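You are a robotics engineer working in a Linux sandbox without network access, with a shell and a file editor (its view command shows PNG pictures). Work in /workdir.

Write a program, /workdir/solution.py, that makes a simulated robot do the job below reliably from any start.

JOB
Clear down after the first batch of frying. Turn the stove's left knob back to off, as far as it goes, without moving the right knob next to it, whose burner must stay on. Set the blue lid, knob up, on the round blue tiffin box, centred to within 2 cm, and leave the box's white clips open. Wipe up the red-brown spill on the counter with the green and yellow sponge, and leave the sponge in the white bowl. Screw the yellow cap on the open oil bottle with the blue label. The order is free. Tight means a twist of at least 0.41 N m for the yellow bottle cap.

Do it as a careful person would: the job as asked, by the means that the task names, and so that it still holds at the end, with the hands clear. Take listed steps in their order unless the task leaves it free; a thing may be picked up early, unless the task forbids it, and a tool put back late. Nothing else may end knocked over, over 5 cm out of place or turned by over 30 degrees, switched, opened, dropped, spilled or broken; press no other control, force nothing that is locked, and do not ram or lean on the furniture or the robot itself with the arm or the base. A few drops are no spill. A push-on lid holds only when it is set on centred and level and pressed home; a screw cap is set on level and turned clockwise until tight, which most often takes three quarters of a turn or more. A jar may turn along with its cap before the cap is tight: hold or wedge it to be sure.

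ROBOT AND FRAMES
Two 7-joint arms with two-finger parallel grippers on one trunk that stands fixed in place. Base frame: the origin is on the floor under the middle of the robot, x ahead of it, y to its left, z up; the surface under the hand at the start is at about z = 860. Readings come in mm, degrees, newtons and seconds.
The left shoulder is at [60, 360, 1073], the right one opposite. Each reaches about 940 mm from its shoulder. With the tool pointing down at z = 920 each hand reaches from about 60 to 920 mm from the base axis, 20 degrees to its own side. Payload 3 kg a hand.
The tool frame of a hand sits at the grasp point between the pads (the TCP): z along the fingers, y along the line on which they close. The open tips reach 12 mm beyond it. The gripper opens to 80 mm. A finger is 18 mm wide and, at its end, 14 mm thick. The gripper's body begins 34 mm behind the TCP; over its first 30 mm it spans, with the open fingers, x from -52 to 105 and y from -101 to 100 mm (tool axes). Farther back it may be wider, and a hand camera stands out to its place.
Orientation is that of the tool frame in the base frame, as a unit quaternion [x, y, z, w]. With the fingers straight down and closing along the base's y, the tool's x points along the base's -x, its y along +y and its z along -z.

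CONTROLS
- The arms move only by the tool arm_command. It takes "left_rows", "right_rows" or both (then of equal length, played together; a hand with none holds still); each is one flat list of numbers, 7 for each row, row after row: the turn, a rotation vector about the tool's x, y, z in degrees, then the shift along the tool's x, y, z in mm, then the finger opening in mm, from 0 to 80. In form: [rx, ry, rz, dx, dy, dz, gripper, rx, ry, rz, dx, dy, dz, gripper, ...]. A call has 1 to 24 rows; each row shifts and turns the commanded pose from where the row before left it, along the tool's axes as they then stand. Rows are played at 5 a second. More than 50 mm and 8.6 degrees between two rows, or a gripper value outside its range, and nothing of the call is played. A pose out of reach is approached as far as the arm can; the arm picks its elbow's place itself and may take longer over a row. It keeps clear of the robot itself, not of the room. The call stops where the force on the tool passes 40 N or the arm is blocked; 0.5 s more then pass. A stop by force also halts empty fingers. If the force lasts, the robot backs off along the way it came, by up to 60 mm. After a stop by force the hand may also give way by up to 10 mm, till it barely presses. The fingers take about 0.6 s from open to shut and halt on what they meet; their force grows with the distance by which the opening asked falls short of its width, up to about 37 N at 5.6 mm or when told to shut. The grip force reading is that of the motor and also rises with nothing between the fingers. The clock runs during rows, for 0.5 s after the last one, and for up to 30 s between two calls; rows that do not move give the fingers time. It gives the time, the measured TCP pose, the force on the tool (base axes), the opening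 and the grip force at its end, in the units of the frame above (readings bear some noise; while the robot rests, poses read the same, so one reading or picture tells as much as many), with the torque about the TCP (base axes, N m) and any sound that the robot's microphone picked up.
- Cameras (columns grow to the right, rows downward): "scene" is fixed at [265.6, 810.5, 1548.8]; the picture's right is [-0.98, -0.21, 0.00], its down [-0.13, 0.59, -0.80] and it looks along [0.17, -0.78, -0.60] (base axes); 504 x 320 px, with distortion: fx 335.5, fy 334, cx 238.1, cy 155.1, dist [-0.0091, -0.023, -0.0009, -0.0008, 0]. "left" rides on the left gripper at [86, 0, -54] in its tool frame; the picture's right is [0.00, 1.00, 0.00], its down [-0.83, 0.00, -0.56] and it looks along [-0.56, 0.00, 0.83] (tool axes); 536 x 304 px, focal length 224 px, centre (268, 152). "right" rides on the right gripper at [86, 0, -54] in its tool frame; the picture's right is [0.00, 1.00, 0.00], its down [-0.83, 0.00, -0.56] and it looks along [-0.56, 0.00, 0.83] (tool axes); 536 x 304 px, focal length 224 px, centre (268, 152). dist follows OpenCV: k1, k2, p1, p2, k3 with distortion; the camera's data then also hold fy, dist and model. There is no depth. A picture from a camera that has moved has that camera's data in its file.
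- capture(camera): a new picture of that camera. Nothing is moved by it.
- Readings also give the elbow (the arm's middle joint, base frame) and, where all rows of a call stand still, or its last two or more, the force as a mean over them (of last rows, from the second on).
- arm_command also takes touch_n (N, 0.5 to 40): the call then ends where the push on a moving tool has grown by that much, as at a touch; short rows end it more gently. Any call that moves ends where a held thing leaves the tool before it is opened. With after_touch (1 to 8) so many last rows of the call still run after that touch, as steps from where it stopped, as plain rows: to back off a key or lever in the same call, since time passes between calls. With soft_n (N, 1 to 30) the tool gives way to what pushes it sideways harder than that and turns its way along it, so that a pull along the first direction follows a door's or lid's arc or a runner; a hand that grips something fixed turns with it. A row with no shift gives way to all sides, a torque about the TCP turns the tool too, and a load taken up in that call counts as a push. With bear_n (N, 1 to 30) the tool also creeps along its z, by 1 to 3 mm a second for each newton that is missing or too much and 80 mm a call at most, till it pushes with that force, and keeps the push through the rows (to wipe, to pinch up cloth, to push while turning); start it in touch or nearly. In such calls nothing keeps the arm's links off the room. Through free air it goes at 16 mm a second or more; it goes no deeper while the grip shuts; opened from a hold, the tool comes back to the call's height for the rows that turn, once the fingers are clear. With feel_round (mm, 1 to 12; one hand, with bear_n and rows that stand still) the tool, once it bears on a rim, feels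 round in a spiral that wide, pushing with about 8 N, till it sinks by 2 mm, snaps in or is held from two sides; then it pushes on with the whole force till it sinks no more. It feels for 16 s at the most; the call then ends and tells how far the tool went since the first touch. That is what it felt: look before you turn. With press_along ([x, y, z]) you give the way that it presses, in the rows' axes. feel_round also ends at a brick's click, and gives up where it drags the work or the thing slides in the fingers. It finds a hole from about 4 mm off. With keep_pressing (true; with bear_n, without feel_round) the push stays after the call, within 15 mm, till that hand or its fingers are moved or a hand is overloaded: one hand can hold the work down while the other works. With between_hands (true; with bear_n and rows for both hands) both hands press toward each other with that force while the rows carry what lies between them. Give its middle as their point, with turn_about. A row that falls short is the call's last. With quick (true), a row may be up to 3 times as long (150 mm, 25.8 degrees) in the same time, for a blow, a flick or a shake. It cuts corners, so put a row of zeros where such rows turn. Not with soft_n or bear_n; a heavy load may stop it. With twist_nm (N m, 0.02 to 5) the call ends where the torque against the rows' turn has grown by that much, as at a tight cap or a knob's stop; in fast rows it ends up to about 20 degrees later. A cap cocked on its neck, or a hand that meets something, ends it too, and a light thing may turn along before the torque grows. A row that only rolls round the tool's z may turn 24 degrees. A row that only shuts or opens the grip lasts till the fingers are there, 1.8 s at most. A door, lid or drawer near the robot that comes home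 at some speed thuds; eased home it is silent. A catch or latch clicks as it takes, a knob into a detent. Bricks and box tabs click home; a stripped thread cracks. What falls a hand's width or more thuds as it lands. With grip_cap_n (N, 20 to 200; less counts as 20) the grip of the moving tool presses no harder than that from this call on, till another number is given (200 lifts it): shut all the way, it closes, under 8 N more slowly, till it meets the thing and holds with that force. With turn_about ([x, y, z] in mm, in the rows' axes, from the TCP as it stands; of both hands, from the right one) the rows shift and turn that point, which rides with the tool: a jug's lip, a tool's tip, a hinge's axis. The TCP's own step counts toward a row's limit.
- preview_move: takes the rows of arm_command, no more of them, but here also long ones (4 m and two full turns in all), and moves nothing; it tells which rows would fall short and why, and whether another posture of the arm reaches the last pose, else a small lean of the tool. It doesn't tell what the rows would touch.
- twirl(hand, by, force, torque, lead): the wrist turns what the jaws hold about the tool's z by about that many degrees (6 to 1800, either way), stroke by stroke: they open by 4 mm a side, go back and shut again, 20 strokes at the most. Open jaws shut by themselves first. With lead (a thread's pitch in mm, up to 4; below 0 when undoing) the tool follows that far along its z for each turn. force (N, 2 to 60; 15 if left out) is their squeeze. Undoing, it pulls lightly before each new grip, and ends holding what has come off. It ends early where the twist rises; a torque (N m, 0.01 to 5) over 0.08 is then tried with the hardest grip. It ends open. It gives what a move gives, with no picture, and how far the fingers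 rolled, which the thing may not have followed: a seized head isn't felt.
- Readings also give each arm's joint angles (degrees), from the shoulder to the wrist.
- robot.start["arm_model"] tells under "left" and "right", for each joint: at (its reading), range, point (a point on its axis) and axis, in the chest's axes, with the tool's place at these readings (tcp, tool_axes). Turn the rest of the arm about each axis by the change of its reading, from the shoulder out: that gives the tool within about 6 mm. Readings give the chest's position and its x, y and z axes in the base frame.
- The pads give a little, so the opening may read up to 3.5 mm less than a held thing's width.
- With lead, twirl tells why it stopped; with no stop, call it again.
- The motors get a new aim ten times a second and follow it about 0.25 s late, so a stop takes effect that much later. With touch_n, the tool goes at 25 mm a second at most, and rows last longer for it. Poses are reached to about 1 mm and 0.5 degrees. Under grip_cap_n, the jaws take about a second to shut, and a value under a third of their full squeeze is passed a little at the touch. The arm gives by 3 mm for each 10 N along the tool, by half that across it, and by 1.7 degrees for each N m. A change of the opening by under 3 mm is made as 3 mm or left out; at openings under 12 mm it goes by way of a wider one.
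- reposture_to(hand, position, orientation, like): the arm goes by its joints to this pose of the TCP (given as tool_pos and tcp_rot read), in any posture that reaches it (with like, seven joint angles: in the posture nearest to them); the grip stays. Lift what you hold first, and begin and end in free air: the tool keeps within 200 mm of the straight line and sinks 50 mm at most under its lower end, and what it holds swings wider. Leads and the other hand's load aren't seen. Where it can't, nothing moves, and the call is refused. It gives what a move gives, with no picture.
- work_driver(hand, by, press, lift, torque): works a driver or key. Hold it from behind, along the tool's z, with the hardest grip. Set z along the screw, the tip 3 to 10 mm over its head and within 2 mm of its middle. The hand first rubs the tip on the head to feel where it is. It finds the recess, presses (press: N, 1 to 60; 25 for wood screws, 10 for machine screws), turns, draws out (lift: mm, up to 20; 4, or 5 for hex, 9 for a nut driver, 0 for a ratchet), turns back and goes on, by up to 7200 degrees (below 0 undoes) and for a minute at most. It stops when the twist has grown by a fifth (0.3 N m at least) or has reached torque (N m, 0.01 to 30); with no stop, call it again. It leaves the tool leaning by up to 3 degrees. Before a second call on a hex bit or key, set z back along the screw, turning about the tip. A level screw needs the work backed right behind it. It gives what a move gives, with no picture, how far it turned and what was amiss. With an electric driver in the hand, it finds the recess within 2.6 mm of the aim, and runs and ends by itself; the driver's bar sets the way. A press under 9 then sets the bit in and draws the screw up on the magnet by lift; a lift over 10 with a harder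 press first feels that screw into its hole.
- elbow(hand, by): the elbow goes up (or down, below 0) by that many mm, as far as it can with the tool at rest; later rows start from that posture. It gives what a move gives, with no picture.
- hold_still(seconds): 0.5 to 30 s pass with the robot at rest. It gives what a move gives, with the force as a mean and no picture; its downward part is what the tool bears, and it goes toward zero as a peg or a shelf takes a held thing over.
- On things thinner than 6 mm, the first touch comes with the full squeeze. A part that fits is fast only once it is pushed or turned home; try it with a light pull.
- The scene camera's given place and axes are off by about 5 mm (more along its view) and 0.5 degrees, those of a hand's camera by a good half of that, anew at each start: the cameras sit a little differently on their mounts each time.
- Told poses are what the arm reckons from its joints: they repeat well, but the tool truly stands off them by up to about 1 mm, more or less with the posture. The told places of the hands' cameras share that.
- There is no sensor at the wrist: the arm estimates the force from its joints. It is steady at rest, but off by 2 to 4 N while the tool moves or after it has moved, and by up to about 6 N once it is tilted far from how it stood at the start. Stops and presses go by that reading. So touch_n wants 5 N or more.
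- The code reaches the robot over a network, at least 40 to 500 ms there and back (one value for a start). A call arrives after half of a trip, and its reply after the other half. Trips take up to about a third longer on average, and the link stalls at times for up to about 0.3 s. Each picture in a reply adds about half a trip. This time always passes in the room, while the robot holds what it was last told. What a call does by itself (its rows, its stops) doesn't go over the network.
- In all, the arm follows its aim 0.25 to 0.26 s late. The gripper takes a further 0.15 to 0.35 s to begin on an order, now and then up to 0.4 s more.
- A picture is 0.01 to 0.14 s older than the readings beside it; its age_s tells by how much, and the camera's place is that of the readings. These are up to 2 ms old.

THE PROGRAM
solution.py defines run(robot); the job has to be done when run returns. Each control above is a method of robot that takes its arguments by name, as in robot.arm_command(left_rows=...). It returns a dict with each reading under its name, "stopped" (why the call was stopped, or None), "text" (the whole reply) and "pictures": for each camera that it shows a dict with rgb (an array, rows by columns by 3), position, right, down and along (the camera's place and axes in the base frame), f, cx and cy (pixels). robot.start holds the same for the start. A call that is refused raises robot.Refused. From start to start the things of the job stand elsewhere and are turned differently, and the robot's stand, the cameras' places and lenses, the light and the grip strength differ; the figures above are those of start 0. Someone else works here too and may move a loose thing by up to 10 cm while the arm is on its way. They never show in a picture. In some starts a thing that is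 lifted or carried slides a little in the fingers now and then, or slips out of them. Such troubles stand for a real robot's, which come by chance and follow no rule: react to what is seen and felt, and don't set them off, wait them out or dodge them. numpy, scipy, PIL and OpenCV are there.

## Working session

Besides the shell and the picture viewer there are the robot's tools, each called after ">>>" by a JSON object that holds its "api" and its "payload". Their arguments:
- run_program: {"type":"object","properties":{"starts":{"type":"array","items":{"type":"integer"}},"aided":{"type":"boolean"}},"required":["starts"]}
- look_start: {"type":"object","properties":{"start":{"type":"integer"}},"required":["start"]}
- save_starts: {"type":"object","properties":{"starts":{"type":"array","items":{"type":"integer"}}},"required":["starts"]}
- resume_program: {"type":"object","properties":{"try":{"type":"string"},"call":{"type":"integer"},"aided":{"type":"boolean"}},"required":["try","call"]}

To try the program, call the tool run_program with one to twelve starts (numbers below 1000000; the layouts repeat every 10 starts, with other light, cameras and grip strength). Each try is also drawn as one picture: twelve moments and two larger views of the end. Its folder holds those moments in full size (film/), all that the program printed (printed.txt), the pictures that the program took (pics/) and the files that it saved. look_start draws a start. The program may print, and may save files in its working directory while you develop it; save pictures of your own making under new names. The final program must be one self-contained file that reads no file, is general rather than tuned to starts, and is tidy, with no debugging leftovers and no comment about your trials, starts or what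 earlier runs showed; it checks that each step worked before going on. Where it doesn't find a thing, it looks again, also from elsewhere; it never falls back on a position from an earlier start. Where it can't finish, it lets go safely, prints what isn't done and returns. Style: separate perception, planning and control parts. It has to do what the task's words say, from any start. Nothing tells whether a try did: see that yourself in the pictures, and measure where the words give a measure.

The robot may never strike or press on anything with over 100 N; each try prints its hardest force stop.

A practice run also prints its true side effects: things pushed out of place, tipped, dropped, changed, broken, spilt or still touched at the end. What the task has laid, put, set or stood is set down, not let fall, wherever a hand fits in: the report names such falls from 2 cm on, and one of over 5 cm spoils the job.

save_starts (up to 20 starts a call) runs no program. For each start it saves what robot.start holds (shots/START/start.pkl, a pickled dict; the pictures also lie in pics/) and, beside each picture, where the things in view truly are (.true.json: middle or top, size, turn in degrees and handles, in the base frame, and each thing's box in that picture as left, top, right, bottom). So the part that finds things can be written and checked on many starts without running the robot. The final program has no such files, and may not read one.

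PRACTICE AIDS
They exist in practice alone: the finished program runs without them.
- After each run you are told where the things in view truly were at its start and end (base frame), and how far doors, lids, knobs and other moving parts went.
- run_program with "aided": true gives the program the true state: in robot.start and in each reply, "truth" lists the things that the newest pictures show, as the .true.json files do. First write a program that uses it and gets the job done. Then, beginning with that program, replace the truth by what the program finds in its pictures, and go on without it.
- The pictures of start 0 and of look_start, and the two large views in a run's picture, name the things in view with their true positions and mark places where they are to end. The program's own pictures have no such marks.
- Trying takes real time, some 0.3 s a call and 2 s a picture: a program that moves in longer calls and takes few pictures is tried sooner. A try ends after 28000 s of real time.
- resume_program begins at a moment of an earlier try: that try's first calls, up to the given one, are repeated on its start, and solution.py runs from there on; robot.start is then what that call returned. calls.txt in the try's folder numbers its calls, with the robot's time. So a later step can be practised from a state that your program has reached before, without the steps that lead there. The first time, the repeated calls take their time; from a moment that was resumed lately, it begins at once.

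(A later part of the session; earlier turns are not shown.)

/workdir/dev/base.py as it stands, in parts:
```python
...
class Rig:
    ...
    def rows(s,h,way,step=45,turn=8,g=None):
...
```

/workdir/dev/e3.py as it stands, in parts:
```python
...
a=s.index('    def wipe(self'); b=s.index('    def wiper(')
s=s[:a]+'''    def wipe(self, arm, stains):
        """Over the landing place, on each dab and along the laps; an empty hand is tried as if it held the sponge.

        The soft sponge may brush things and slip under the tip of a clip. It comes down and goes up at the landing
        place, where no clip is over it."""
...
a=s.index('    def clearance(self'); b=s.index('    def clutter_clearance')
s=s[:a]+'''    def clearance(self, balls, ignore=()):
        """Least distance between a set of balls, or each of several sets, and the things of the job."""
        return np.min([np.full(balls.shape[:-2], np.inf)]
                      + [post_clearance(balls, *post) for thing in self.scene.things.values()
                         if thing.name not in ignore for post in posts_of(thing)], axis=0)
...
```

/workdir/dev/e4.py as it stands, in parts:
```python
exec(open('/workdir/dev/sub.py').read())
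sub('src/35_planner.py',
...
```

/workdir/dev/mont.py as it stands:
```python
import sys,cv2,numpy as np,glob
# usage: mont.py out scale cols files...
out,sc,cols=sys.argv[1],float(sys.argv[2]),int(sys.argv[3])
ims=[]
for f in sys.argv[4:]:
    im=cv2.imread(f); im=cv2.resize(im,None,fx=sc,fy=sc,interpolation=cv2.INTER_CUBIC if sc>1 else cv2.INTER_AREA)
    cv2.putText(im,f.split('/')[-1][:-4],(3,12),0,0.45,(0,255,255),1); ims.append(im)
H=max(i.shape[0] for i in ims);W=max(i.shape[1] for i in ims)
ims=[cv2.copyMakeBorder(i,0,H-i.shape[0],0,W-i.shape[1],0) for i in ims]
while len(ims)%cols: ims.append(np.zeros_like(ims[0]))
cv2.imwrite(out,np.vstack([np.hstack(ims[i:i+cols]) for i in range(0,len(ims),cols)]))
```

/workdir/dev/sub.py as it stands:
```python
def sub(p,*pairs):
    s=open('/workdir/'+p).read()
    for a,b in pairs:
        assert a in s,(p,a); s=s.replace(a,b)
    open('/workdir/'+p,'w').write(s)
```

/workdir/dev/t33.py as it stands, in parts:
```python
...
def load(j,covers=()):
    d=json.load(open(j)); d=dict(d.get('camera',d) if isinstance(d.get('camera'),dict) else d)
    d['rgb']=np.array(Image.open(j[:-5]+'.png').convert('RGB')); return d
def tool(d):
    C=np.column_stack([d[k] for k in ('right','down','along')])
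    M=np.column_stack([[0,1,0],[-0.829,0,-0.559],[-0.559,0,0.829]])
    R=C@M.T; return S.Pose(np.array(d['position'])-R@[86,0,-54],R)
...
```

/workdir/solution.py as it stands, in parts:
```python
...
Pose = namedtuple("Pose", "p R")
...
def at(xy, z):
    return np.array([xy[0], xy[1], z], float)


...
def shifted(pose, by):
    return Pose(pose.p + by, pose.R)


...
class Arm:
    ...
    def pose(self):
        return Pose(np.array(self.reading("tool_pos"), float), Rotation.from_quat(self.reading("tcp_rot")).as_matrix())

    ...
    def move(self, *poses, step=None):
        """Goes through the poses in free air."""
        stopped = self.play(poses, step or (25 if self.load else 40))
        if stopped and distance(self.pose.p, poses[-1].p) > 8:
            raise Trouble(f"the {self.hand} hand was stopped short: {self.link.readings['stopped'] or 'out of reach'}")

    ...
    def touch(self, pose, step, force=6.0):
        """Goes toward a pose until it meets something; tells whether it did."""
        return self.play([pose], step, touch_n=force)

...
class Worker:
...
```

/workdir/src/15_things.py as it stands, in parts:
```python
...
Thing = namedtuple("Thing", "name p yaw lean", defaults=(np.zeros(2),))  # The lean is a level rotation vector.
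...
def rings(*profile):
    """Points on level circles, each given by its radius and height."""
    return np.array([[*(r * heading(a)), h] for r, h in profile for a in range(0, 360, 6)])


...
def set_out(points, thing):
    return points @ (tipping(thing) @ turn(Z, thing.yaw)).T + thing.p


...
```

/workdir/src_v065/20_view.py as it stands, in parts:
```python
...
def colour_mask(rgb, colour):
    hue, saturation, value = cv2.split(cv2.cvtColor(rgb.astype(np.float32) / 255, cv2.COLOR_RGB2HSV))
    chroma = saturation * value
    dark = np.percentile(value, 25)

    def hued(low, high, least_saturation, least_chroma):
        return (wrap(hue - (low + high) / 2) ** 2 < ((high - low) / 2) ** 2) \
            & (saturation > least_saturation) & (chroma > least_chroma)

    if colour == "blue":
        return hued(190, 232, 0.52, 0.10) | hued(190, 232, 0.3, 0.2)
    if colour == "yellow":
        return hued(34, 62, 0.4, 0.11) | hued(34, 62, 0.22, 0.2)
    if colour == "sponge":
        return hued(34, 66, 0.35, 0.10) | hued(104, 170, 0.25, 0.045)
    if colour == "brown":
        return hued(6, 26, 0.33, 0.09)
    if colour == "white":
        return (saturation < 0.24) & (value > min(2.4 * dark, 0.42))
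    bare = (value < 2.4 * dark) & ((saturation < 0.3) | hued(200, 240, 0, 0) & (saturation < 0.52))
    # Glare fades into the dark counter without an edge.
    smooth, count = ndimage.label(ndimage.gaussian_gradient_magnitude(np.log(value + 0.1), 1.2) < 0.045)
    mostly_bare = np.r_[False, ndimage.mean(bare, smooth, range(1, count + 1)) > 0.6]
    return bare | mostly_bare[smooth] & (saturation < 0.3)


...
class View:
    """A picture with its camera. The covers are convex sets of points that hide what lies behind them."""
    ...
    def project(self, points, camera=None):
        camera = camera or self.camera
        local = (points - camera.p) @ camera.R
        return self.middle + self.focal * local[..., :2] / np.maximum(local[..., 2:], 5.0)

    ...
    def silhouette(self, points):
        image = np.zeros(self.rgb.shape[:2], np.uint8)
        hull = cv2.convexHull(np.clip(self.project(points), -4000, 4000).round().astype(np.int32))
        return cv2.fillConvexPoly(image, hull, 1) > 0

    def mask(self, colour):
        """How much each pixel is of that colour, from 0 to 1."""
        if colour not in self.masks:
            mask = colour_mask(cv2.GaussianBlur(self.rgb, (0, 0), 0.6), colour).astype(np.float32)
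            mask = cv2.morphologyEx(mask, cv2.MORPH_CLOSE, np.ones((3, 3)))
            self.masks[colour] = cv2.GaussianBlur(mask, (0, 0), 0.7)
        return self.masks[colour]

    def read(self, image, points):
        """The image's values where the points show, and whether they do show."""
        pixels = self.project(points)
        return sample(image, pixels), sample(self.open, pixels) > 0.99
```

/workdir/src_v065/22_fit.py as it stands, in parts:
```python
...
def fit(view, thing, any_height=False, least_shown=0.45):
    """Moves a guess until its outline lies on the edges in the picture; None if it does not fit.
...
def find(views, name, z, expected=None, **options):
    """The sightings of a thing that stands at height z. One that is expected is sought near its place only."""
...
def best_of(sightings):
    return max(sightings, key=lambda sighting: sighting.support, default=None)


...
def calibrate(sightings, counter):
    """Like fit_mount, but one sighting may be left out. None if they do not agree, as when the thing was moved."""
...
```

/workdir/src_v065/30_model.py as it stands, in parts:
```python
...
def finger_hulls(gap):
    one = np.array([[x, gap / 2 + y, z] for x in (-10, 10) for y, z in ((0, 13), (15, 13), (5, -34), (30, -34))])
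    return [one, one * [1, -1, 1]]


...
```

View /workdir/dev/a.png

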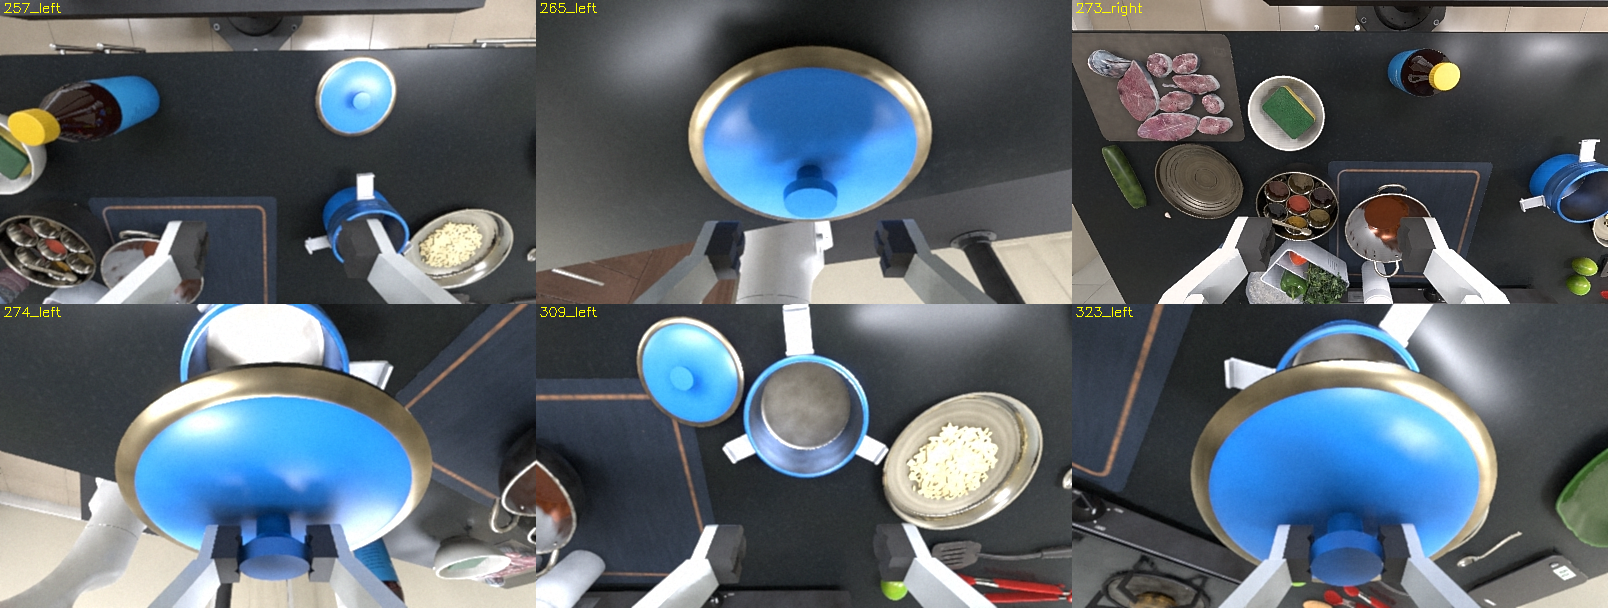

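```bash
cd /workdir && cat src/*.py > solution.py && cat >> solution.py <<'P'
import pickle
def run(robot):
    robot.start['arm_model'] = _MODEL
    w = Worker(robot); a = w.arms[0]; a.opening = 0.0
    def show(t):
        r = a.link.readings; print(t, r['left_tool_pos'], 'F', r['left_wrist_force'], 'T', r['left_wrist_torque'], r['left_finger_gap'], str(r.get('stopped'))[:90])
    show('start'); print(a.joints)
    for i in range(4):
        a.touch(Pose(at(a.aim.p, 962), a.aim.R), 1.5); show('touch')
        if a.pose.p[2] < 978: break
    a.move(shifted(a.aim, 14 * Z)); show('up')
    for i in range(10):
        a.move(shifted(a.aim, -1.5 * Z)); show('step')
P
python - <<'P' >> solution.py
import pickle
print('_MODEL =',repr(pickle.load(open('/workdir/shots/0/start.pkl','rb'))['arm_model']))
P
```

```text
(no output)
```

>>> {"api": "resume_program", "payload": {"try": "065_start811", "call": 239}}

```text
start 811: the program ran to its end; ended at 550 s after 13 calls; force stops 0; side effects: tiffin lid is still touched; picture: runs/066_start811/film.png
truly, at the start (base frame, mm): left stove knob middle [934.0, 55.0, 906.0], turned to 90.0 degrees (shut 0.0, open 170.0); tiffin lid middle [320.0, 211.0, 879.0], turned 171.0 degrees; blue tiffin box middle [570.0, 243.0, 903.0], turned 57.0 degrees; sponge middle [318.0, 76.0, 876.0]; mixing bowl top [396.0, -414.0, 868.0], turned 163.0 degrees; blue oil bottle middle [314.0, -173.0, 961.0], turned 41.0 degrees; right stove knob middle [934.0, -35.0, 906.0], turned to 90.0 degrees (shut 0.0, open 170.0); mustard cup middle [602.0, -351.0, 885.0], turned -90.0 degrees; cumin cup middle [563.0, -399.0, 885.0], turned -90.0 degrees; cereal bowl middle [396.0, -414.0, 894.0], turned 163.0 degrees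; front tiffin clip middle [615.0, 154.0, 906.0], turned to 100.0 degrees (shut 0.0, open 100.0); back tiffin clip middle [471.0, 235.0, 906.0], turned to 100.0 degrees (shut 0.0, open 100.0); kadai pan middle [674.0, -190.0, 908.0], turned -90.0 degrees; chilli cup middle [624.0, -409.0, 885.0], turned -90.0 degrees; coriander cup middle [663.0, -361.0, 885.0], turned -90.0 degrees; round spice box middle [624.0, -409.0, 890.0], turned -90.0 degrees
truly, at the end (base frame, mm): left stove knob middle [934.0, 55.0, 906.0], turned to -0.0 degrees (shut 0.0, open 170.0); tiffin lid middle [568.0, 238.0, 964.0], turned -140.0 degrees; blue tiffin box middle [570.0, 243.0, 903.0], turned 57.0 degrees; sponge middle [396.0, -413.0, 900.0]; mixing bowl top [396.0, -414.0, 868.0], turned 163.0 degrees; blue oil bottle middle [314.0, -173.0, 961.0], turned 43.0 degrees; right stove knob middle [934.0, -35.0, 906.0], turned to 90.0 degrees (shut 0.0, open 170.0); front tiffin clip middle [615.0, 154.0, 906.0], turned to 100.0 degrees (shut 0.0, open 100.0); back tiffin clip middle [471.0, 235.0, 906.0], turned to 100.0 degrees (shut 0.0, open 100.0); side tiffin clip middle [619.0, 330.0, 906.0], turned to 100.0 degrees (shut 0.0, open 100.0); yellow bottle cap middle [314.0, -173.0, 1057.0], turned -106.0 degrees; semolina plate middle [665.0, 480.0, 873.0], turned -90.0 degrees; lime middle [850.0, 410.0, 883.0], turned -90.0 degrees; lime middle [925.0, 420.0, 883.0], turned -30.0 degrees; cereal bowl middle [396.0, -414.0, 894.0], turned 163.0 degrees; blue work mat middle [736.0, -134.0, 861.0], turned -90.0 degrees
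truly, parts that move: left stove knob turns from 0 (shut) to 170 (open) degrees: 90 at the start, -0 to 90 on the way, -0 at the end; right stove knob turns from 0 (shut) to 170 (open) degrees: 90 at the start, 90 to 90 on the way, 90 at the end; front tiffin clip turns from 0 (shut) to 100 (open) degrees: 100 at the start, 100 to 100 on the way, 100 at the end; back tiffin clip turns from 0 (shut) to 100 (open) degrees: 100 at the start, 100 to 100 on the way, 100 at the end; side tiffin clip turns from 0 (shut) to 100 (open) degrees: 100 at the start, 100 to 100 on the way, 100 at the end
start [569.6, 239.6, 978.7] F [2.0, 0.6, -1.6] T [-0.09, 0.36, -0.09] 28.3 stopped in row 3 (left hand): the force on the tool changed by as much as was asked; the c
[  18.8    6.    -7.5  124.1    8.7   57.3 -144.4]
touch [570.4, 239.3, 978.4] F [0.4, 1.6, 2.1] T [-0.2, 0.12, -0.01] 28.3 stopped in row 4 (left hand): the force on the tool changed by as much as was asked; the c
touch [570.0, 239.9, 977.6] F [1.2, 1.2, 1.5] T [-0.22, 0.28, 0.09] 28.3 stopped in row 5 (left hand): the force on the tool changed by as much as was asked; the c
up [569.2, 239.6, 991.4] F [0.6, 2.3, -2.4] T [-0.24, 0.29, 0.07] 28.3 None
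step [569.8, 239.8, 989.9] F [0.3, -0.5, -2.1] T [0.09, 0.25, 0.03] 28.3 None
step [569.9, 240.1, 988.4] F [0.9, 0.9, -1.6] T [-0.06, 0.21, 0.08] 28.3 None
step [569.8, 239.8, 986.7] F [0.1, -0.2, -2.3] T [0.01, 0.2, 0.09] 28.3 None
step [569.5, 239.7, 985.2] F [1.1, 0.8, -1.8] T [0.06, 0.35, 0.08] 28.3 None
step [569.9, 239.6, 983.5] F [0.8, 1.1, 0.7] T [0.05, 0.25, 0.16] 28.3 None
step [569.8, 239.6, 982.1] F [0.3, -1.2, -1.8] T [0.2, 0.22, 0.1] 28.3 None
step [569.6, 239.6, 980.5] F [-0.2, 0.1, -1.7] T [0.07, 0.17, 0.11] 28.3 None
step [569.9, 239.5, 979.0] F [1.8, 1.0, -2.6] T [-0.07, 0.35, 0.09] 28.3 None
step [569.8, 239.5, 978.1] F [1.5, 2.2, 0.2] T [-0.23, 0.22, 0.12] 28.3 None
step [570.0, 239.5, 977.8] F [0.5, 1.9, 2.8] T [-0.41, 0.16, 0.05] 28.3 None
```

```bash
cd /workdir && cat dev/t33.py | head -30; cat > dev/t39.py <<'P'
import sys,glob,json,numpy as np
from PIL import Image
sys.path.insert(0,'/workdir'); import solution_065 as S
from scipy.spatial.transform import Rotation
def view(run,name,mount=np.zeros(6),gap=80):
    j=f'/workdir/runs/{run}/pics/{name}.json'; d=json.load(open(j)); d=dict(d.get('camera',d) if isinstance(d.get('camera'),dict) else d)
    d['rgb']=np.array(Image.open(j[:-5]+'.png').convert('RGB'))
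    C=np.column_stack([d[k] for k in ('right','down','along')]); Ct=np.array([[0,1,0],[-0.829,0,-0.559],[-0.559,0,0.829]]).T
    R=Rotation.from_matrix(C@Ct.T).as_matrix(); p=np.array(d['position'])-R@np.array([86,0,-54.])
    v=S.View(d,mount,[c@R.T+p for c in S.finger_hulls(gap)]); v.tool=S.Pose(p,R); return v
if __name__=='__main__':
    run='065_start811'; np.set_printoptions(precision=2,suppress=True)
    lid=S.Thing('lid',np.array([320,211,860.]),0); bowl=S.Thing('bowl',np.array([396,-414,860.]),0)
    ss=[S.best_of(S.find([view(run,f'{n:03d}_left')],'lid',860,lid,any_height=True)) for n in (30,32,35,37,39,42,44,47)]
    for s in ss: print(s and (s.thing.p,s.support))
    c=S.calibrate(list(filter(None,ss)),860); print(c)
    ss=[S.best_of(S.find([view(run,f'{n:03d}_right')],'bowl',860,bowl,any_height=True)) for n in (51,54,56,58,61,63,66)]
    for s in ss: print(s and (s.thing.p,s.support))
    c2=S.calibrate(list(filter(None,ss)),c.counter); print(c2)
P
python dev/t39.py
```

```text
# offline test of find_stains on stored pictures: before (rest views), just after wiping (hand views), end (rest views)
import sys,glob,json,numpy as np,cv2,pickle,os
from PIL import Image
sys.path.insert(0,'/workdir'); import solution as S
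from multiprocessing import Pool
def load(j,covers=()):
    d=json.load(open(j)); d=dict(d.get('camera',d) if isinstance(d.get('camera'),dict) else d)
    d['rgb']=np.array(Image.open(j[:-5]+'.png').convert('RGB')); return d
def tool(d):
    C=np.column_stack([d[k] for k in ('right','down','along')])
    M=np.column_stack([[0,1,0],[-0.829,0,-0.559],[-0.559,0,0.829]])
    R=C@M.T; return S.Pose(np.array(d['position'])-R@[86,0,-54],R)
def view(d,gap=80,sponge=False):
    p=tool(d); cov=S.finger_hulls(gap)
    if sponge: cov=cov+[S.held_as(S.Thing('sponge',np.zeros(3),0.),S.Pose(22*S.Z,S.facing())).points*(1.08,1.08,1.25)]
    return S.View(d,np.zeros(6),[c@p.R.T+p.p for c in cov])
def prep(r):
    ds=[(os.path.basename(j)[:-5],load(j)) for j in sorted(glob.glob(r+'/pics/*_[lr]*.json'))]
    isrest=lambda d: abs(d['position'][2]-1360)<60 and abs(abs(d['position'][1])-310)<25 and d['position'][0]<340
    pairs=[i for i in range(len(ds)-1) if ds[i][0].endswith('left') and ds[i+1][0].endswith('right') and isrest(ds[i][1]) and isrest(ds[i+1][1])]
    hand=[i for i in range(len(ds)) if abs(tool(ds[i][1]).p[2]-1141)<4 and tool(ds[i][1]).R[2,2]<-0.99 and i>20]
    if not hand: return None
    before=[i for i in pairs if i<hand[0]][-1]
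    out={}
    for key,i in (('before',before),('end',pairs[-1])):
        vs=[view(ds[i][1]),view(ds[i+1][1])]; th={}
        for n in S.SHAPES:
            b=S.best_of(S.find(vs,n,860.))
            if b: th[n]=b.thing._replace(yaw=S.clip_bearing(vs,b.thing)) if n=='box' else b.thing
        out[key]=([ds[i][1],ds[i+1][1]],th)
(array([318.96, 212.54, 856.15]), np.float64(0.9583333333333334))
(array([318.35, 213.35, 865.72]), np.float64(0.8125))
None
None
(array([321.17, 213.18, 858.18]), np.float64(1.0))
None
(array([319.66, 209.51, 857.61]), np.float64(0.9895833333333334))
None
Calibration(mount=array([-1.25,  2.3 , -7.41,  0.03, -0.11, -0.03]), counter=np.float64(861.1748744594893), misfit=np.float64(0.8114854527427533))
(array([ 393.44, -416.85,  857.55]), np.float64(1.0))
(array([ 396.05, -415.69,  857.49]), np.float64(0.6979166666666666))
(array([ 397.71, -415.36,  856.45]), np.float64(1.0))
(array([ 397.61, -415.74,  858.19]), np.float64(1.0))
(array([ 396.65, -411.78,  857.18]), np.float64(0.9583333333333334))
(array([ 392.17, -412.29,  857.89]), np.float64(1.0))
None
Calibration(mount=array([ 1.88, -0.88, -3.05, -0.01, -0.04, -0.07]), counter=np.float64(860.7539074381928), misfit=np.float64(0.2763737649650697))
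```

```bash
cd /workdir && cat > dev/t40.py <<'P'
import sys; sys.path.insert(0,'/workdir/dev')
from t39 import *
import cv2
run='065_start811'; lid=S.Thing('lid',np.array([320,211,860.]),0); rows=[[],[]]
for n in (30,32,35,37,39,42,44,47):
    v=view(run,f'{n:03d}_left'); px=v.project(lid.p+10*S.Z).round().astype(int)
    crop=lambda im: cv2.resize(np.pad(im,((90,90),(90,90),(0,0)))[px[1]+20:px[1]+160,px[0]+20:px[0]+160],(200,200))
    rows[0].append(crop(v.rgb)); rows[1].append(crop(np.dstack([v.mask('blue')*255,v.mask('blue')*255,(1-v.open)*200]).astype(np.uint8)))
Image.fromarray(np.vstack([np.hstack(r) for r in rows])).save('/workdir/dev/a.png')
P
python dev/t40.py
```

```text
(no output)
```

View /workdir/dev/a.png

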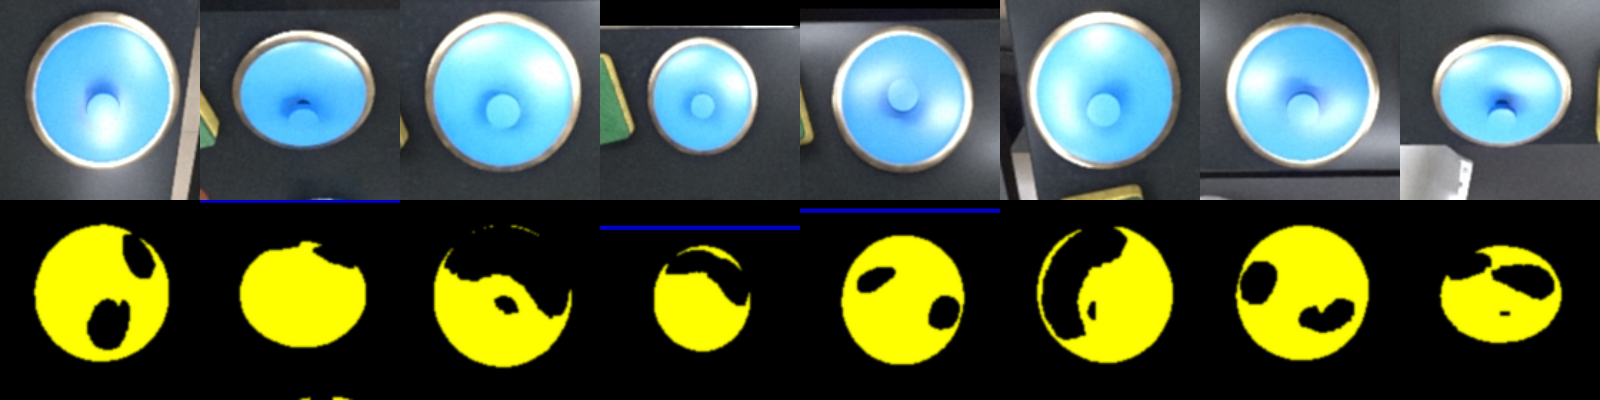

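```bash
cd /workdir && cat > dev/t41.py <<'P'
import sys; sys.path.insert(0,'/workdir/dev')
from t39 import *
import cv2
run='065_start811'; lid=S.Thing('lid',np.array([320,211,860.]),0)
for n in (32,35,37,42,47):
    v=view(run,f'{n:03d}_left'); rgb=cv2.GaussianBlur(v.rgb,(0,0),0.6); hsv=cv2.cvtColor(rgb.astype(np.float32)/255,cv2.COLOR_RGB2HSV)
    ins=v.silhouette(S.set_out(S.rings((56,11)),lid)); hole=ins&(v.mask('blue')<0.5)
    print(n,hole.sum(),ins.sum(),'hole hsv',np.percentile(hsv[hole],(2,20,50,98),axis=0).T.round(2).tolist())
    rim=v.silhouette(S.set_out(S.rings((68,9)),lid))&~v.silhouette(S.set_out(S.rings((64,10)),lid))
    print('    rim',np.percentile(hsv[rim],(2,50,98),axis=0).T.round(2).tolist())
P
python dev/t41.py | sed 's/0000[0-9]*//g;s/9999[0-9]*//g'; cat dev/cal4.py | head -40; ls shots | wc -l; ls shots/0 shots/0/pics
```

```text
32 112 4123 hole hsv [[180.0, 181.07, 185.08, 189.86], [0.08, 0.18, 0.28, 0.37], [0.99, 1.0, 1.0, 1.0]]
    rim [[23.46, 45.0, 230.0], [0.0, 0.15, 0.57], [0.26, 0.71, 1.0]]
35 2766 6169 hole hsv [[0.0, 180.0, 180.69, 189.76], [0.0, 0.13, 0.31, 0.51], [0.99, 1.0, 1.0, 1.0]]
    rim [[15.0, 51.91, 231.43], [0.0, 0.1, 0.42], [0.38, 0.87, 1.0]]
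37 980 3254 hole hsv [[160.0, 180.0, 181.75, 189.59], [0.0, 0.14, 0.26, 0.4], [0.99, 1.0, 1.0, 1.0]]
    rim [[12.0, 45.0, 255.6], [0.0, 0.09, 0.33], [0.33, 0.78, 1.0]]
42 2325 5940 hole hsv [[177.24, 180.0, 181.82, 189.71], [0.01, 0.16, 0.3, 0.44], [0.99, 1.0, 1.0, 1.0]]
    rim [[0.0, 41.86, 233.6], [0.0, 0.12, 0.45], [0.42, 0.74, 1.0]]
47 1065 3766 hole hsv [[177.72, 180.0, 181.36, 189.7], [0.05, 0.14, 0.25, 0.4], [0.99, 1.0, 1.0, 1.0]]
    rim [[0.0, 48.0, 226.46], [0.0, 0.11, 0.25], [0.46, 0.87, 1.0]]
import sys; sys.argv=sys.argv[:1]
exec(open('/workdir/dev/cal3.py').read())
def calibrate2(sightings, counter, csig=1.5):
    keys = sorted({(hand, s.thing.name) for hand, s in sightings})
    first = {key: next(s.thing for hand, s in sightings if (hand, s.thing.name) == key) for key in keys}
    def residuals(v):
        mounts, places = v[1:13].reshape(2, 6), v[13:].reshape(-1, 3)
        for hand, s in sightings:
            key = hand, s.thing.name
            dx, dy, bleed = places[keys.index(key)]
            thing = first[key]._replace(p=at(first[key].p[:2] + (dx, dy), counter + v[0]))
            yield misses(s.view, thing, s.edges, remounted(s.view.told, mounts[HANDS.index(hand)])) - 0.85 - bleed
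    def cost(v):
        return np.concatenate([*residuals(v), v[1:13] / np.tile(MOUNT_SPREAD, 2), [2 * v[0] / csig], v[15::3] * 2 / 0.3])
    v = least_squares(cost, np.zeros(13 + 3 * len(keys)), loss="soft_l1", f_scale=1.0, x_scale='jac', ftol=1e-5).x
    return dict(zip(HANDS, v[1:13].reshape(2, 6))), counter + v[0]
import os
RUNS=os.environ.get('RUNS',' '.join(RUNS)).split()
for run in RUNS:
    V=views_of(run); C=[v for v in V if not v.sh['mount'].any()]; S=[]
    for i,v in enumerate(C):
        for n in ('lid','bowl','bottle','cap','box'):
            T=truth_thing(n,v.sh['truth'])
            if T and (s:=fit(v,T._replace(p=T.p+(1,1,0)),any_height=n in('lid','bowl'),least_shown=0.7)) and s.support>0.6: S.append((i,v.sh['cam'],s))
    print(run,len(S),MT.get((run,'left')),MT.get((run,'right')))
    for tag,sel in (('A',lambda i,h,s:i>1 and (h,s.thing.name) in(('left','lid'),('right','bowl'))),('B',lambda i,h,s:i>1 and s.thing.name!='box'),('C',lambda i,h,s:True)):
        t=time.time(); m,c=calibrate2([(h,s) for i,h,s in S if sel(i,h,s)],860.5); evaluate(f'  {tag} %.0fs'%(time.time()-t),V,m,c); print('       ',m['left'],m['right'])
40
shots/0:
pics
start.pkl

shots/0/pics:
000_left.json
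000_left.png
000_left.true.json
000_right.json
000_right.png
000_right.true.json
000_scene.json
000_scene.png
000_scene.true.json
```

```bash
cd /workdir && python - <<'P'
exec(open('/workdir/dev/sub.py').read())
sub('src/20_view.py',('''    if colour == "blue":
        return hued(190, 232, 0.52, 0.10) | hued(190, 232, 0.3, 0.2)
''','''    if colour == "blue":  # Where it is overexposed, it turns a pale cyan.
        return hued(190, 232, 0.52, 0.10) | hued(190, 232, 0.3, 0.2) | hued(172, 196, 0.1, 0.1) & (value > 0.93)
'''))
P
cat src/*.py > /tmp/sol_new.py
cat > dev/t42.py <<'P'
import sys,glob,os,json,importlib,numpy as np,pickle
sys.path[:0]=['/workdir/dev','/tmp','/workdir']
import t39
from multiprocessing import Pool
LAY={0:((325,308),(385,-388)),1:((320,211),(396,-414)),2:((455,273),(345,-338)),3:((386,390),(410,-331)),4:((349,285),(397,-372)),5:((309,357),(317,-397)),6:((314,291),(353,-352)),7:((385,274),(318,-315)),8:((401,318),(416,-320)),9:((441,279),(330,-183))}
S=importlib.import_module(sys.argv[1]); t39.S=S
np.set_printoptions(precision=1,suppress=True,floatmode='fixed',sign=' ')
def one(run):
    out=run[4:]+' '; counter=860.; res={}
    for hand,name,xy in zip(S.HANDS,('lid','bowl'),LAY[int(run[-1])]):
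        th=S.Thing(name,S.at(xy,860),0); vs=[]
        for j in sorted(glob.glob(f'/workdir/runs/{run}/pics/*_{hand}.json'))[:22]:
            v=t39.view(run,os.path.basename(j)[:-5]); d=(th.p-v.tool.p)@v.tool.R
            if np.hypot(*d[:2])<14 and 240<d[2]<410: vs.append(v)
        vs=vs[:8]
        ss=[s for v in vs if (s:=S.best_of(S.find([v],name,860,th,any_height=True)))]
        c=S.calibrate(ss,counter)
        if c is None: out+=f'| {len(ss)}/{len(vs)} None '; continue
        counter=c.counter; res[hand]=c
        out+=f'| {len(ss)}/{len(vs)} mis {c.misfit:.2f} {c.mount[:3]} c {c.counter:.1f} '
    return out,res
if __name__=='__main__':
    runs=[os.path.basename(r) for a in sys.argv[2:] for r in sorted(glob.glob(f'/workdir/runs/{a}*'))]
    R={}
    for run,(o,res) in zip(runs,Pool(2).imap(one,runs)): print(o,flush=True); R[run]={h:tuple(c) for h,c in res.items()}
    pickle.dump(R,open(f'/tmp/cal_{sys.argv[1]}.pk','wb'))
P
export OMP_NUM_THREADS=1; time python dev/t42.py solution_065 052 056 065 > /tmp/o_old.txt; python dev/t42.py sol_new 052 056 065 > /tmp/o_new.txt; paste -d' ' <(cut -c6-52 /tmp/o_old.txt) <(cut -c10- /tmp/o_new.txt)
```

```text
500 | 7/7 mis 0.49 [-0.0  1.4  0.7] c 861.4 | 6 | 7/7 mis 0.48 [-0.0  1.5  0.7] c 861.5 | 6/7 mis 0.26 [-2.3  1.5  2.6] c 859.7 
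501 | 8/8 mis 0.46 [ 0.9  2.9  5.0] c 860.5 | 6 | 8/8 mis 0.46 [ 0.9  2.9  5.0] c 860.5 | 6/7 mis 0.49 [-1.5 -2.7  3.2] c 860.2 
502 | 8/8 mis 0.50 [ 0.0  0.1 -5.4] c 862.0 | 7 | 8/8 mis 0.53 [-0.0  0.1 -5.3] c 861.9 | 7/7 mis 0.29 [-1.3 -2.2  0.3] c 860.5 
503 | 7/7 mis 0.41 [ 1.8 -1.3  7.7] c 861.1 | 6 | 7/7 mis 0.41 [ 1.8 -1.4  7.9] c 861.1 | 6/7 mis 0.26 [ 3.0 -3.9  2.3] c 860.6 
504 | 7/7 mis 0.51 [-0.9  0.2 -3.0] c 861.6 | 6 | 7/7 mis 0.48 [-1.0  0.1 -2.7] c 861.5 | 6/7 mis 0.26 [-2.9 -0.1 -1.2] c 860.2 
505 | 7/7 mis 0.53 [ 1.7  0.6 -0.9] c 860.8 | 6 | 7/7 mis 0.55 [ 1.9  0.5 -0.7] c 861.2 | 6/7 mis 0.32 [-1.1 -2.9 -4.6] c 860.1 
506 | 7/7 mis 0.41 [ 1.0 -1.1 -1.8] c 860.9 | 6 | 7/7 mis 0.40 [ 1.0 -1.1 -1.8] c 861.1 | 6/7 mis 0.27 [ 1.7  1.9 -2.8] c 859.6 
507 | 7/7 mis 0.47 [-2.3  1.3  1.2] c 860.5 | 6 | 7/7 mis 0.47 [-2.3  1.3  1.2] c 860.5 | 6/7 mis 0.26 [ 1.3  0.6  3.6] c 858.9 
508 | 7/7 mis 0.31 [ 0.3  0.8  1.6] c 860.3 | 6 | 7/7 mis 0.37 [ 0.3  0.5  2.6] c 860.4 | 6/7 mis 0.33 [ 2.2 -0.7  5.5] c 860.4 
509 | 8/8 mis 0.52 [-0.9  0.4  4.9] c 861.1 | 8 | 8/8 mis 0.51 [-1.0  0.4  5.1] c 861.1 | 8/8 mis 0.35 [-0.2  0.5  0.5] c 860.0 
510 | 7/7 mis 0.52 [-1.0 -1.0 -2.8] c 861.5 | 6 | 7/7 mis 0.45 [-0.8 -0.9 -2.5] c 862.1 | 6/7 mis 0.23 [ 0.3 -2.3 -1.4] c 861.3 
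511 | 8/8 mis 0.42 [ 1.3  0.7 -4.6] c 862.2 | 6 | 8/8 mis 0.41 [ 1.3  0.7 -4.7] c 862.2 | 6/7 mis 0.29 [-2.5  0.4 -1.1] c 860.4 
600 | 7/7 mis 0.50 [ 0.5  1.7  5.0] c 861.1 | 6 | 7/7 mis 0.50 [ 0.5  1.7  4.9] c 861.2 | 6/7 mis 0.25 [ 2.8 -0.2 -1.1] c 860.8 
601 | 8/8 mis 0.54 [-0.1 -0.7 -0.2] c 860.8 | 6 | 8/8 mis 0.53 [-0.3 -1.1  0.9] c 860.6 | 6/7 mis 0.35 [-0.3 -0.1  3.2] c 860.6 
602 | 8/8 mis 0.42 [-1.5 -2.4 -2.1] c 861.4 | 6 | 8/8 mis 0.41 [-1.6 -2.7 -1.8] c 861.3 | 6/7 mis 0.29 [-2.2 -1.1  0.6] c 860.6 
603 | 7/7 mis 0.41 [ 0.3  0.1 -1.2] c 861.4 | 6 | 7/7 mis 0.41 [ 0.3  0.1 -1.2] c 861.4 | 6/7 mis 0.28 [-0.7 -2.0 -1.7] c 860.7 
604 | 7/7 mis 0.46 [-2.2  2.3 -1.5] c 860.2 | 6 | 7/7 mis 0.46 [-2.2  2.3 -1.5] c 860.2 | 6/7 mis 0.26 [ 2.9 -0.3 -0.2] c 860.4 
605 | 7/7 mis 0.49 [ 1.0  0.7 -2.8] c 861.5 | 6 | 7/7 mis 0.50 [ 1.0  0.7 -3.0] c 861.7 | 6/7 mis 0.32 [-0.8 -1.4  0.5] c 860.5 
606 | 7/7 mis 0.43 [ 2.7 -0.7 -3.5] c 860.6 | 6 | 7/7 mis 0.43 [ 2.7 -0.7 -3.5] c 860.6 | 6/7 mis 0.29 [-1.2  0.4  0.6] c 860.9 
607 | 7/7 mis 0.31 [ 0.4 -0.5 -1.2] c 860.8 | 6 | 7/7 mis 0.31 [ 0.4 -0.5 -1.2] c 860.8 | 6/7 mis 0.25 [ 0.1  0.6  1.8] c 859.4 
608 | 7/7 mis 0.51 [ 2.3 -0.6 -1.3] c 861.2 | 7 | 7/7 mis 0.51 [ 2.3 -0.6 -1.3] c 861.2 | 7/7 mis 0.32 [-1.7  1.2  0.2] c 860.1 
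609 | 8/8 mis 0.51 [ 1.0  1.5  1.9] c 860.7 | 7 | 8/8 mis 0.51 [ 1.0  1.5  1.9] c 860.7 | 7/8 mis 0.43 [-1.1  1.8 -3.0] c 859.2 
610 | 7/7 mis 0.49 [-0.7  1.7  1.1] c 861.5 | 6 | 7/7 mis 0.49 [-0.7  1.7  1.1] c 861.5 | 6/7 mis 0.22 [ 0.4 -3.7 -0.4] c 860.6 
611 | 8/8 mis 0.48 [ 0.1  0.1  0.5] c 861.0 | 6 | 8/8 mis 0.45 [-0.2 -0.3  1.8] c 861.0 | 6/7 mis 0.34 [ 1.2 -0.4 -2.6] c 861.6 
800 | 7/7 mis 0.50 [ 0.5 -0.0 -5.6] c 861.2 | 6 | 7/7 mis 0.50 [ 0.5 -0.0 -5.6] c 861.2 | 6/7 mis 0.27 [ 0.8 -1.5  2.4] c 861.1 
801 | 8/8 mis 0.44 [ 1.3  0.8  2.5] c 861.2 | 6 | 8/8 mis 0.42 [ 1.3  0.8  2.6] c 861.4 | 6/7 mis 0.26 [-1.2 -0.5 -2.7] c 860.7 
802 | 8/8 mis 0.56 [-0.6 -1.3  2.4] c 860.8 | 6 | 8/8 mis 0.54 [-0.6 -1.3  2.4] c 860.8 | 6/7 mis 0.28 [-2.3  1.0  0.9] c 859.7 
803 | 7/7 mis 0.45 [-1.6 -2.6  0.1] c 861.1 | 7 | 7/7 mis 0.45 [-1.6 -2.6  0.1] c 861.1 | 7/7 mis 0.44 [-0.6  0.0  2.2] c 861.2 
804 | 7/7 mis 0.42 [-2.2  0.6 -4.3] c 861.3 | 6 | 7/7 mis 0.42 [-2.2  0.6 -4.3] c 861.3 | 6/7 mis 0.27 [ 1.3 -0.2  0.9] c 861.2 
805 | 7/7 mis 0.48 [-1.5 -0.0 -2.0] c 860.5 | 6 | 7/7 mis 0.48 [-1.5 -0.0 -2.0] c 860.5 | 6/7 mis 0.27 [ 0.4  1.0  2.5] c 859.9 
806 | 7/7 mis 0.49 [-0.4  0.9  1.2] c 862.0 | 7 | 7/7 mis 0.50 [-0.4  0.9  1.1] c 862.2 | 7/7 mis 0.37 [-0.5 -0.9 -4.1] c 860.3 
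807 | 7/7 mis 0.29 [-0.5 -1.0  9.4] c 860.5 | 6 | 7/7 mis 0.29 [-0.5 -1.0  9.4] c 860.6 | 6/7 mis 0.38 [ 0.6 -0.3 -3.0] c 859.6 
808 | 7/7 mis 0.50 [-0.2  0.2 -0.6] c 862.2 | 6 | 7/7 mis 0.51 [-0.4  0.2 -0.3] c 862.5 | 6/7 mis 0.33 [ 4.6 -1.9 -3.1] c 859.7 
809 | 8/8 mis 0.52 [ 0.4 -0.2 -1.3] c 860.9 | 7 | 8/8 mis 0.52 [ 0.4 -0.2 -1.3] c 860.9 | 7/8 mis 0.40 [-2.0 -0.4 -2.3] c 859.9 
810 | 7/7 mis 0.39 [-0.7  3.9 -0.0] c 862.0 | 6 | 7/7 mis 0.37 [-0.8  3.5  0.6] c 861.9 | 6/7 mis 0.26 [ 0.2 -1.0 -4.2] c 860.0 
811 | 4/8 mis 0.81 [-1.2  2.3 -7.4] c 861.2 | 6 | 8/8 mis 0.47 [-2.6  0.0  1.0] c 861.2 | 6/7 mis 0.28 [ 1.9 -0.9 -3.1] c 860.8 
real	0m50.549s
user	1m32.966s
sys	0m3.338s
```

```bash
cd /workdir && cat > dev/t43.py <<'P'
import sys,os; sys.path.insert(0,'/workdir/dev')
from t39 import *
import pickle
np.set_printoptions(precision=1,suppress=True)
cal=pickle.load(open('/tmp/cal_solution_065.pk','rb'))
for run in sys.argv[1:]:
    names=[os.path.basename(j)[:-5] for j in sorted(glob.glob(f'/workdir/runs/{run}/pics/*_left.json'))]
    print(run)
    for n in names[-42:-8]:
        v=view(run,n,cal[run]['left'][0],28); t=v.tool
        s=S.fit(v,S.Thing('lid',t.p-33*S.Z,0),any_height=True,least_shown=0.3) if t.p[2]>1040 and t.p[2]<1110 else None
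        print(' ',n,t.p,'tilt %.0f'%np.degrees(np.arccos(min(1,-t.R[2,2]))), s and (s.thing.p-t.p,round(s.support,2)) or '')
P
python dev/t43.py 065_start803 065_start800 | awk '{printf "%s;", $0; if (NR%2==0) print ""}'; sed -n '185,225p' runs/065_start803/calls.txt | tr '\n' ';'
```

```text
065_start803;  049_left [ 690.3  199.8 1127.7] tilt 25 ;
  051_left [ 690.5   40.1 1127.6] tilt 25 ;  056_left [810.6 144.6 970.7] tilt 42 ;
  071_left [811.  145.  971.5] tilt 42 ;  076_left [ 370.2  310.6 1292.3] tilt 12 ;
  078_left [ 370.3  310.6 1292.3] tilt 12 ;  093_left [ 370.4  310.2 1292.4] tilt 12 ;
  124_left [ 370.5  310.2 1292.4] tilt 12 ;  140_left [ 370.4  310.3 1292.4] tilt 12 ;
  156_left [ 370.4  310.3 1292.4] tilt 12 ;  172_left [ 370.5  310.2 1292.4] tilt 12 ;
  191_left [ 370.4  310.3 1292.4] tilt 12 ;  201_left [ 370.4  310.3 1292.4] tilt 12 ;
  216_left [ 412.3  -40.5 1187.3] tilt 85 ;  218_left [411.9 -36.6 974.2] tilt 85 ;
  220_left [412.6 -78.4 970.2] tilt 85 ;  243_left [ 369.9  310.4 1292.6] tilt 12 ;
  246_left [ 729.7  316.9 1127.5] tilt 10 ;  248_left [ 386.6  391.2 1127.6] tilt 0 ;
  251_left [385.7 391.  974. ] tilt 0 ;  253_left [385.8 390.8 926. ] tilt 0 ;
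  260_left [ 730.1  316.1 1085.6] tilt 0 (array([  0.7,  -2. , -30.6]), np.float64(0.65));  273_left [ 370.7  310.2 1292.5] tilt 12 ;
  276_left [ 707.4  188.2 1127.7] tilt 0 ;  278_left [ 630.1  232.9 1127.3] tilt 12 ;
  280_left [ 599.6  316.5 1128. ] tilt 0 ;  282_left [ 630.4  399.9 1127.1] tilt 0 ;
  284_left [ 707.2  444.6 1127.4] tilt 12 ;  287_left [ 794.8  429.6 1127.2] tilt 0 ;
  290_left [ 730.3  316.1 1127.5] tilt 10 ;  292_left [ 690.6  148.  1127.9] tilt 0 ;
  294_left [690.2 149.  974.2] tilt 0 ;  296_left [691.2 149.5 926.4] tilt 0 ;
  304_left [ 731.   316.3 1084.8] tilt 0 (array([ -1.4,  -1.7, -29.8]), np.float64(0.74));065_start800;
  194_left [404.9 -52.  970.4] tilt 85 ;  216_left [ 369.4  309.7 1292.7] tilt 12 ;
  219_left [ 626.4  213.6 1127.4] tilt 10 ;  222_left [ 353.5  305.7 1127.2] tilt 20 ;
  224_left [354.8 306.5 970.8] tilt 20 ;  227_left [337.9 306.2 925.2] tilt 20 ;
  231_left [ 374.8  225.5 1127. ] tilt 0 ;  233_left [374.  226.5 974. ] tilt 0 ;
  235_left [373.7 226.6 926.4] tilt 0 ;  245_left [ 369.8  309.8 1292.4] tilt 12 ;
  248_left [ 627.8  216.7 1127.4] tilt 10 ;  250_left [ 372.3  220.4 1126.8] tilt 0 ;
  252_left [371.9 221.7 974.1] tilt 0 ;  254_left [371.9 221.7 926.5] tilt 0 ;
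  262_left [ 626.7  214.9 1084.1] tilt 0 (array([ -1.6,  -1.5, -29.3]), np.float64(0.77));  269_left [ 628.5  214.2 1089.3] tilt 0 (array([  -2. ,   -1.3, -136.8]), np.float64(1.0));
  274_left [ 368.7  309.9 1293. ] tilt 11 ;  277_left [ 604.5   84.3 1127.5] tilt 0 ;
  279_left [ 526.8  129.1 1127.2] tilt 12 ;  281_left [ 496.7  212.3 1128.1] tilt 0 ;
  284_left [ 527.   296.6 1127.6] tilt 0 ;  286_left [ 604.5  340.3 1127.6] tilt 12 ;
  288_left [ 691.7  324.3 1127.6] tilt 0 ;  290_left [ 748.6  256.6 1126.6] tilt 12 ;
  292_left [ 749.1  168.2 1128. ] tilt 0 ;  294_left [ 691.7   99.5 1127.7] tilt 12 ;
  298_left [ 627.3  212.4 1126.9] tilt 10 ;  300_left [ 628.7  218.  1127.7] tilt 0 ;
  302_left [ 627.5  213.  1055.5] tilt 0 ;  304_left [ 626.5  212.9 1007.4] tilt 0 ;
  311_left [ 626.3  215.3 1084.8] tilt 0 (array([ -0.6,  -0.7, -26.1]), np.float64(0.81));  317_left [ 626.4  215.2 1082.8] tilt 0 (array([  -0.8,   -0.1, -133.8]), np.float64(1.0));
  320_left [ 369.2  309.8 1292.6] tilt 12 ;  324_left [ 605.3   88.7 1126.7] tilt 0 ;
185 438.3 s capture;186 439.9 s arm_command;187 442.4 s arm_command;188 444.7 s arm_command;189 447.9 s arm_command;190 448.2 s capture;191 449.9 s arm_command;192 454.7 s arm_command;193 468.9 s arm_command;194 470.2 s arm_command;195 471.2 s arm_command;196 518.7 s twirl;197 520.2 s arm_command;198 521.9 s arm_command;199 523.4 s arm_command;200 524.9 s arm_command;201 526.9 s reposture_to;202 529.2 s arm_command;203 530.9 s arm_command;204 534.5 s reposture_to;205 534.9 s capture;206 535.4 s capture;207 539.7 s reposture_to;208 540.1 s capture;209 544.7 s reposture_to;210 545.0 s capture;211 547.9 s arm_command;212 548.3 s capture;213 550.0 s arm_command;214 550.4 s capture;215 551.9 s arm_command;216 554.4 s arm_command;217 556.3 s arm_command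;218 558.2 s arm_command;219 563.6 s arm_command;220 564.0 s capture;221 564.9 s capture;222 567.4 s arm_command;223 569.5 s arm_command;224 570.8 s arm_command;225 575.8 s arm_command;
```

```bash
cd /workdir && python dev/mont.py dev/a.png 1 3 runs/065_start800/pics/{262_left,269_left,281_left,317_left}.png runs/065_start803/pics/{260_left,304_left}.png
```

```text
(no output)
```

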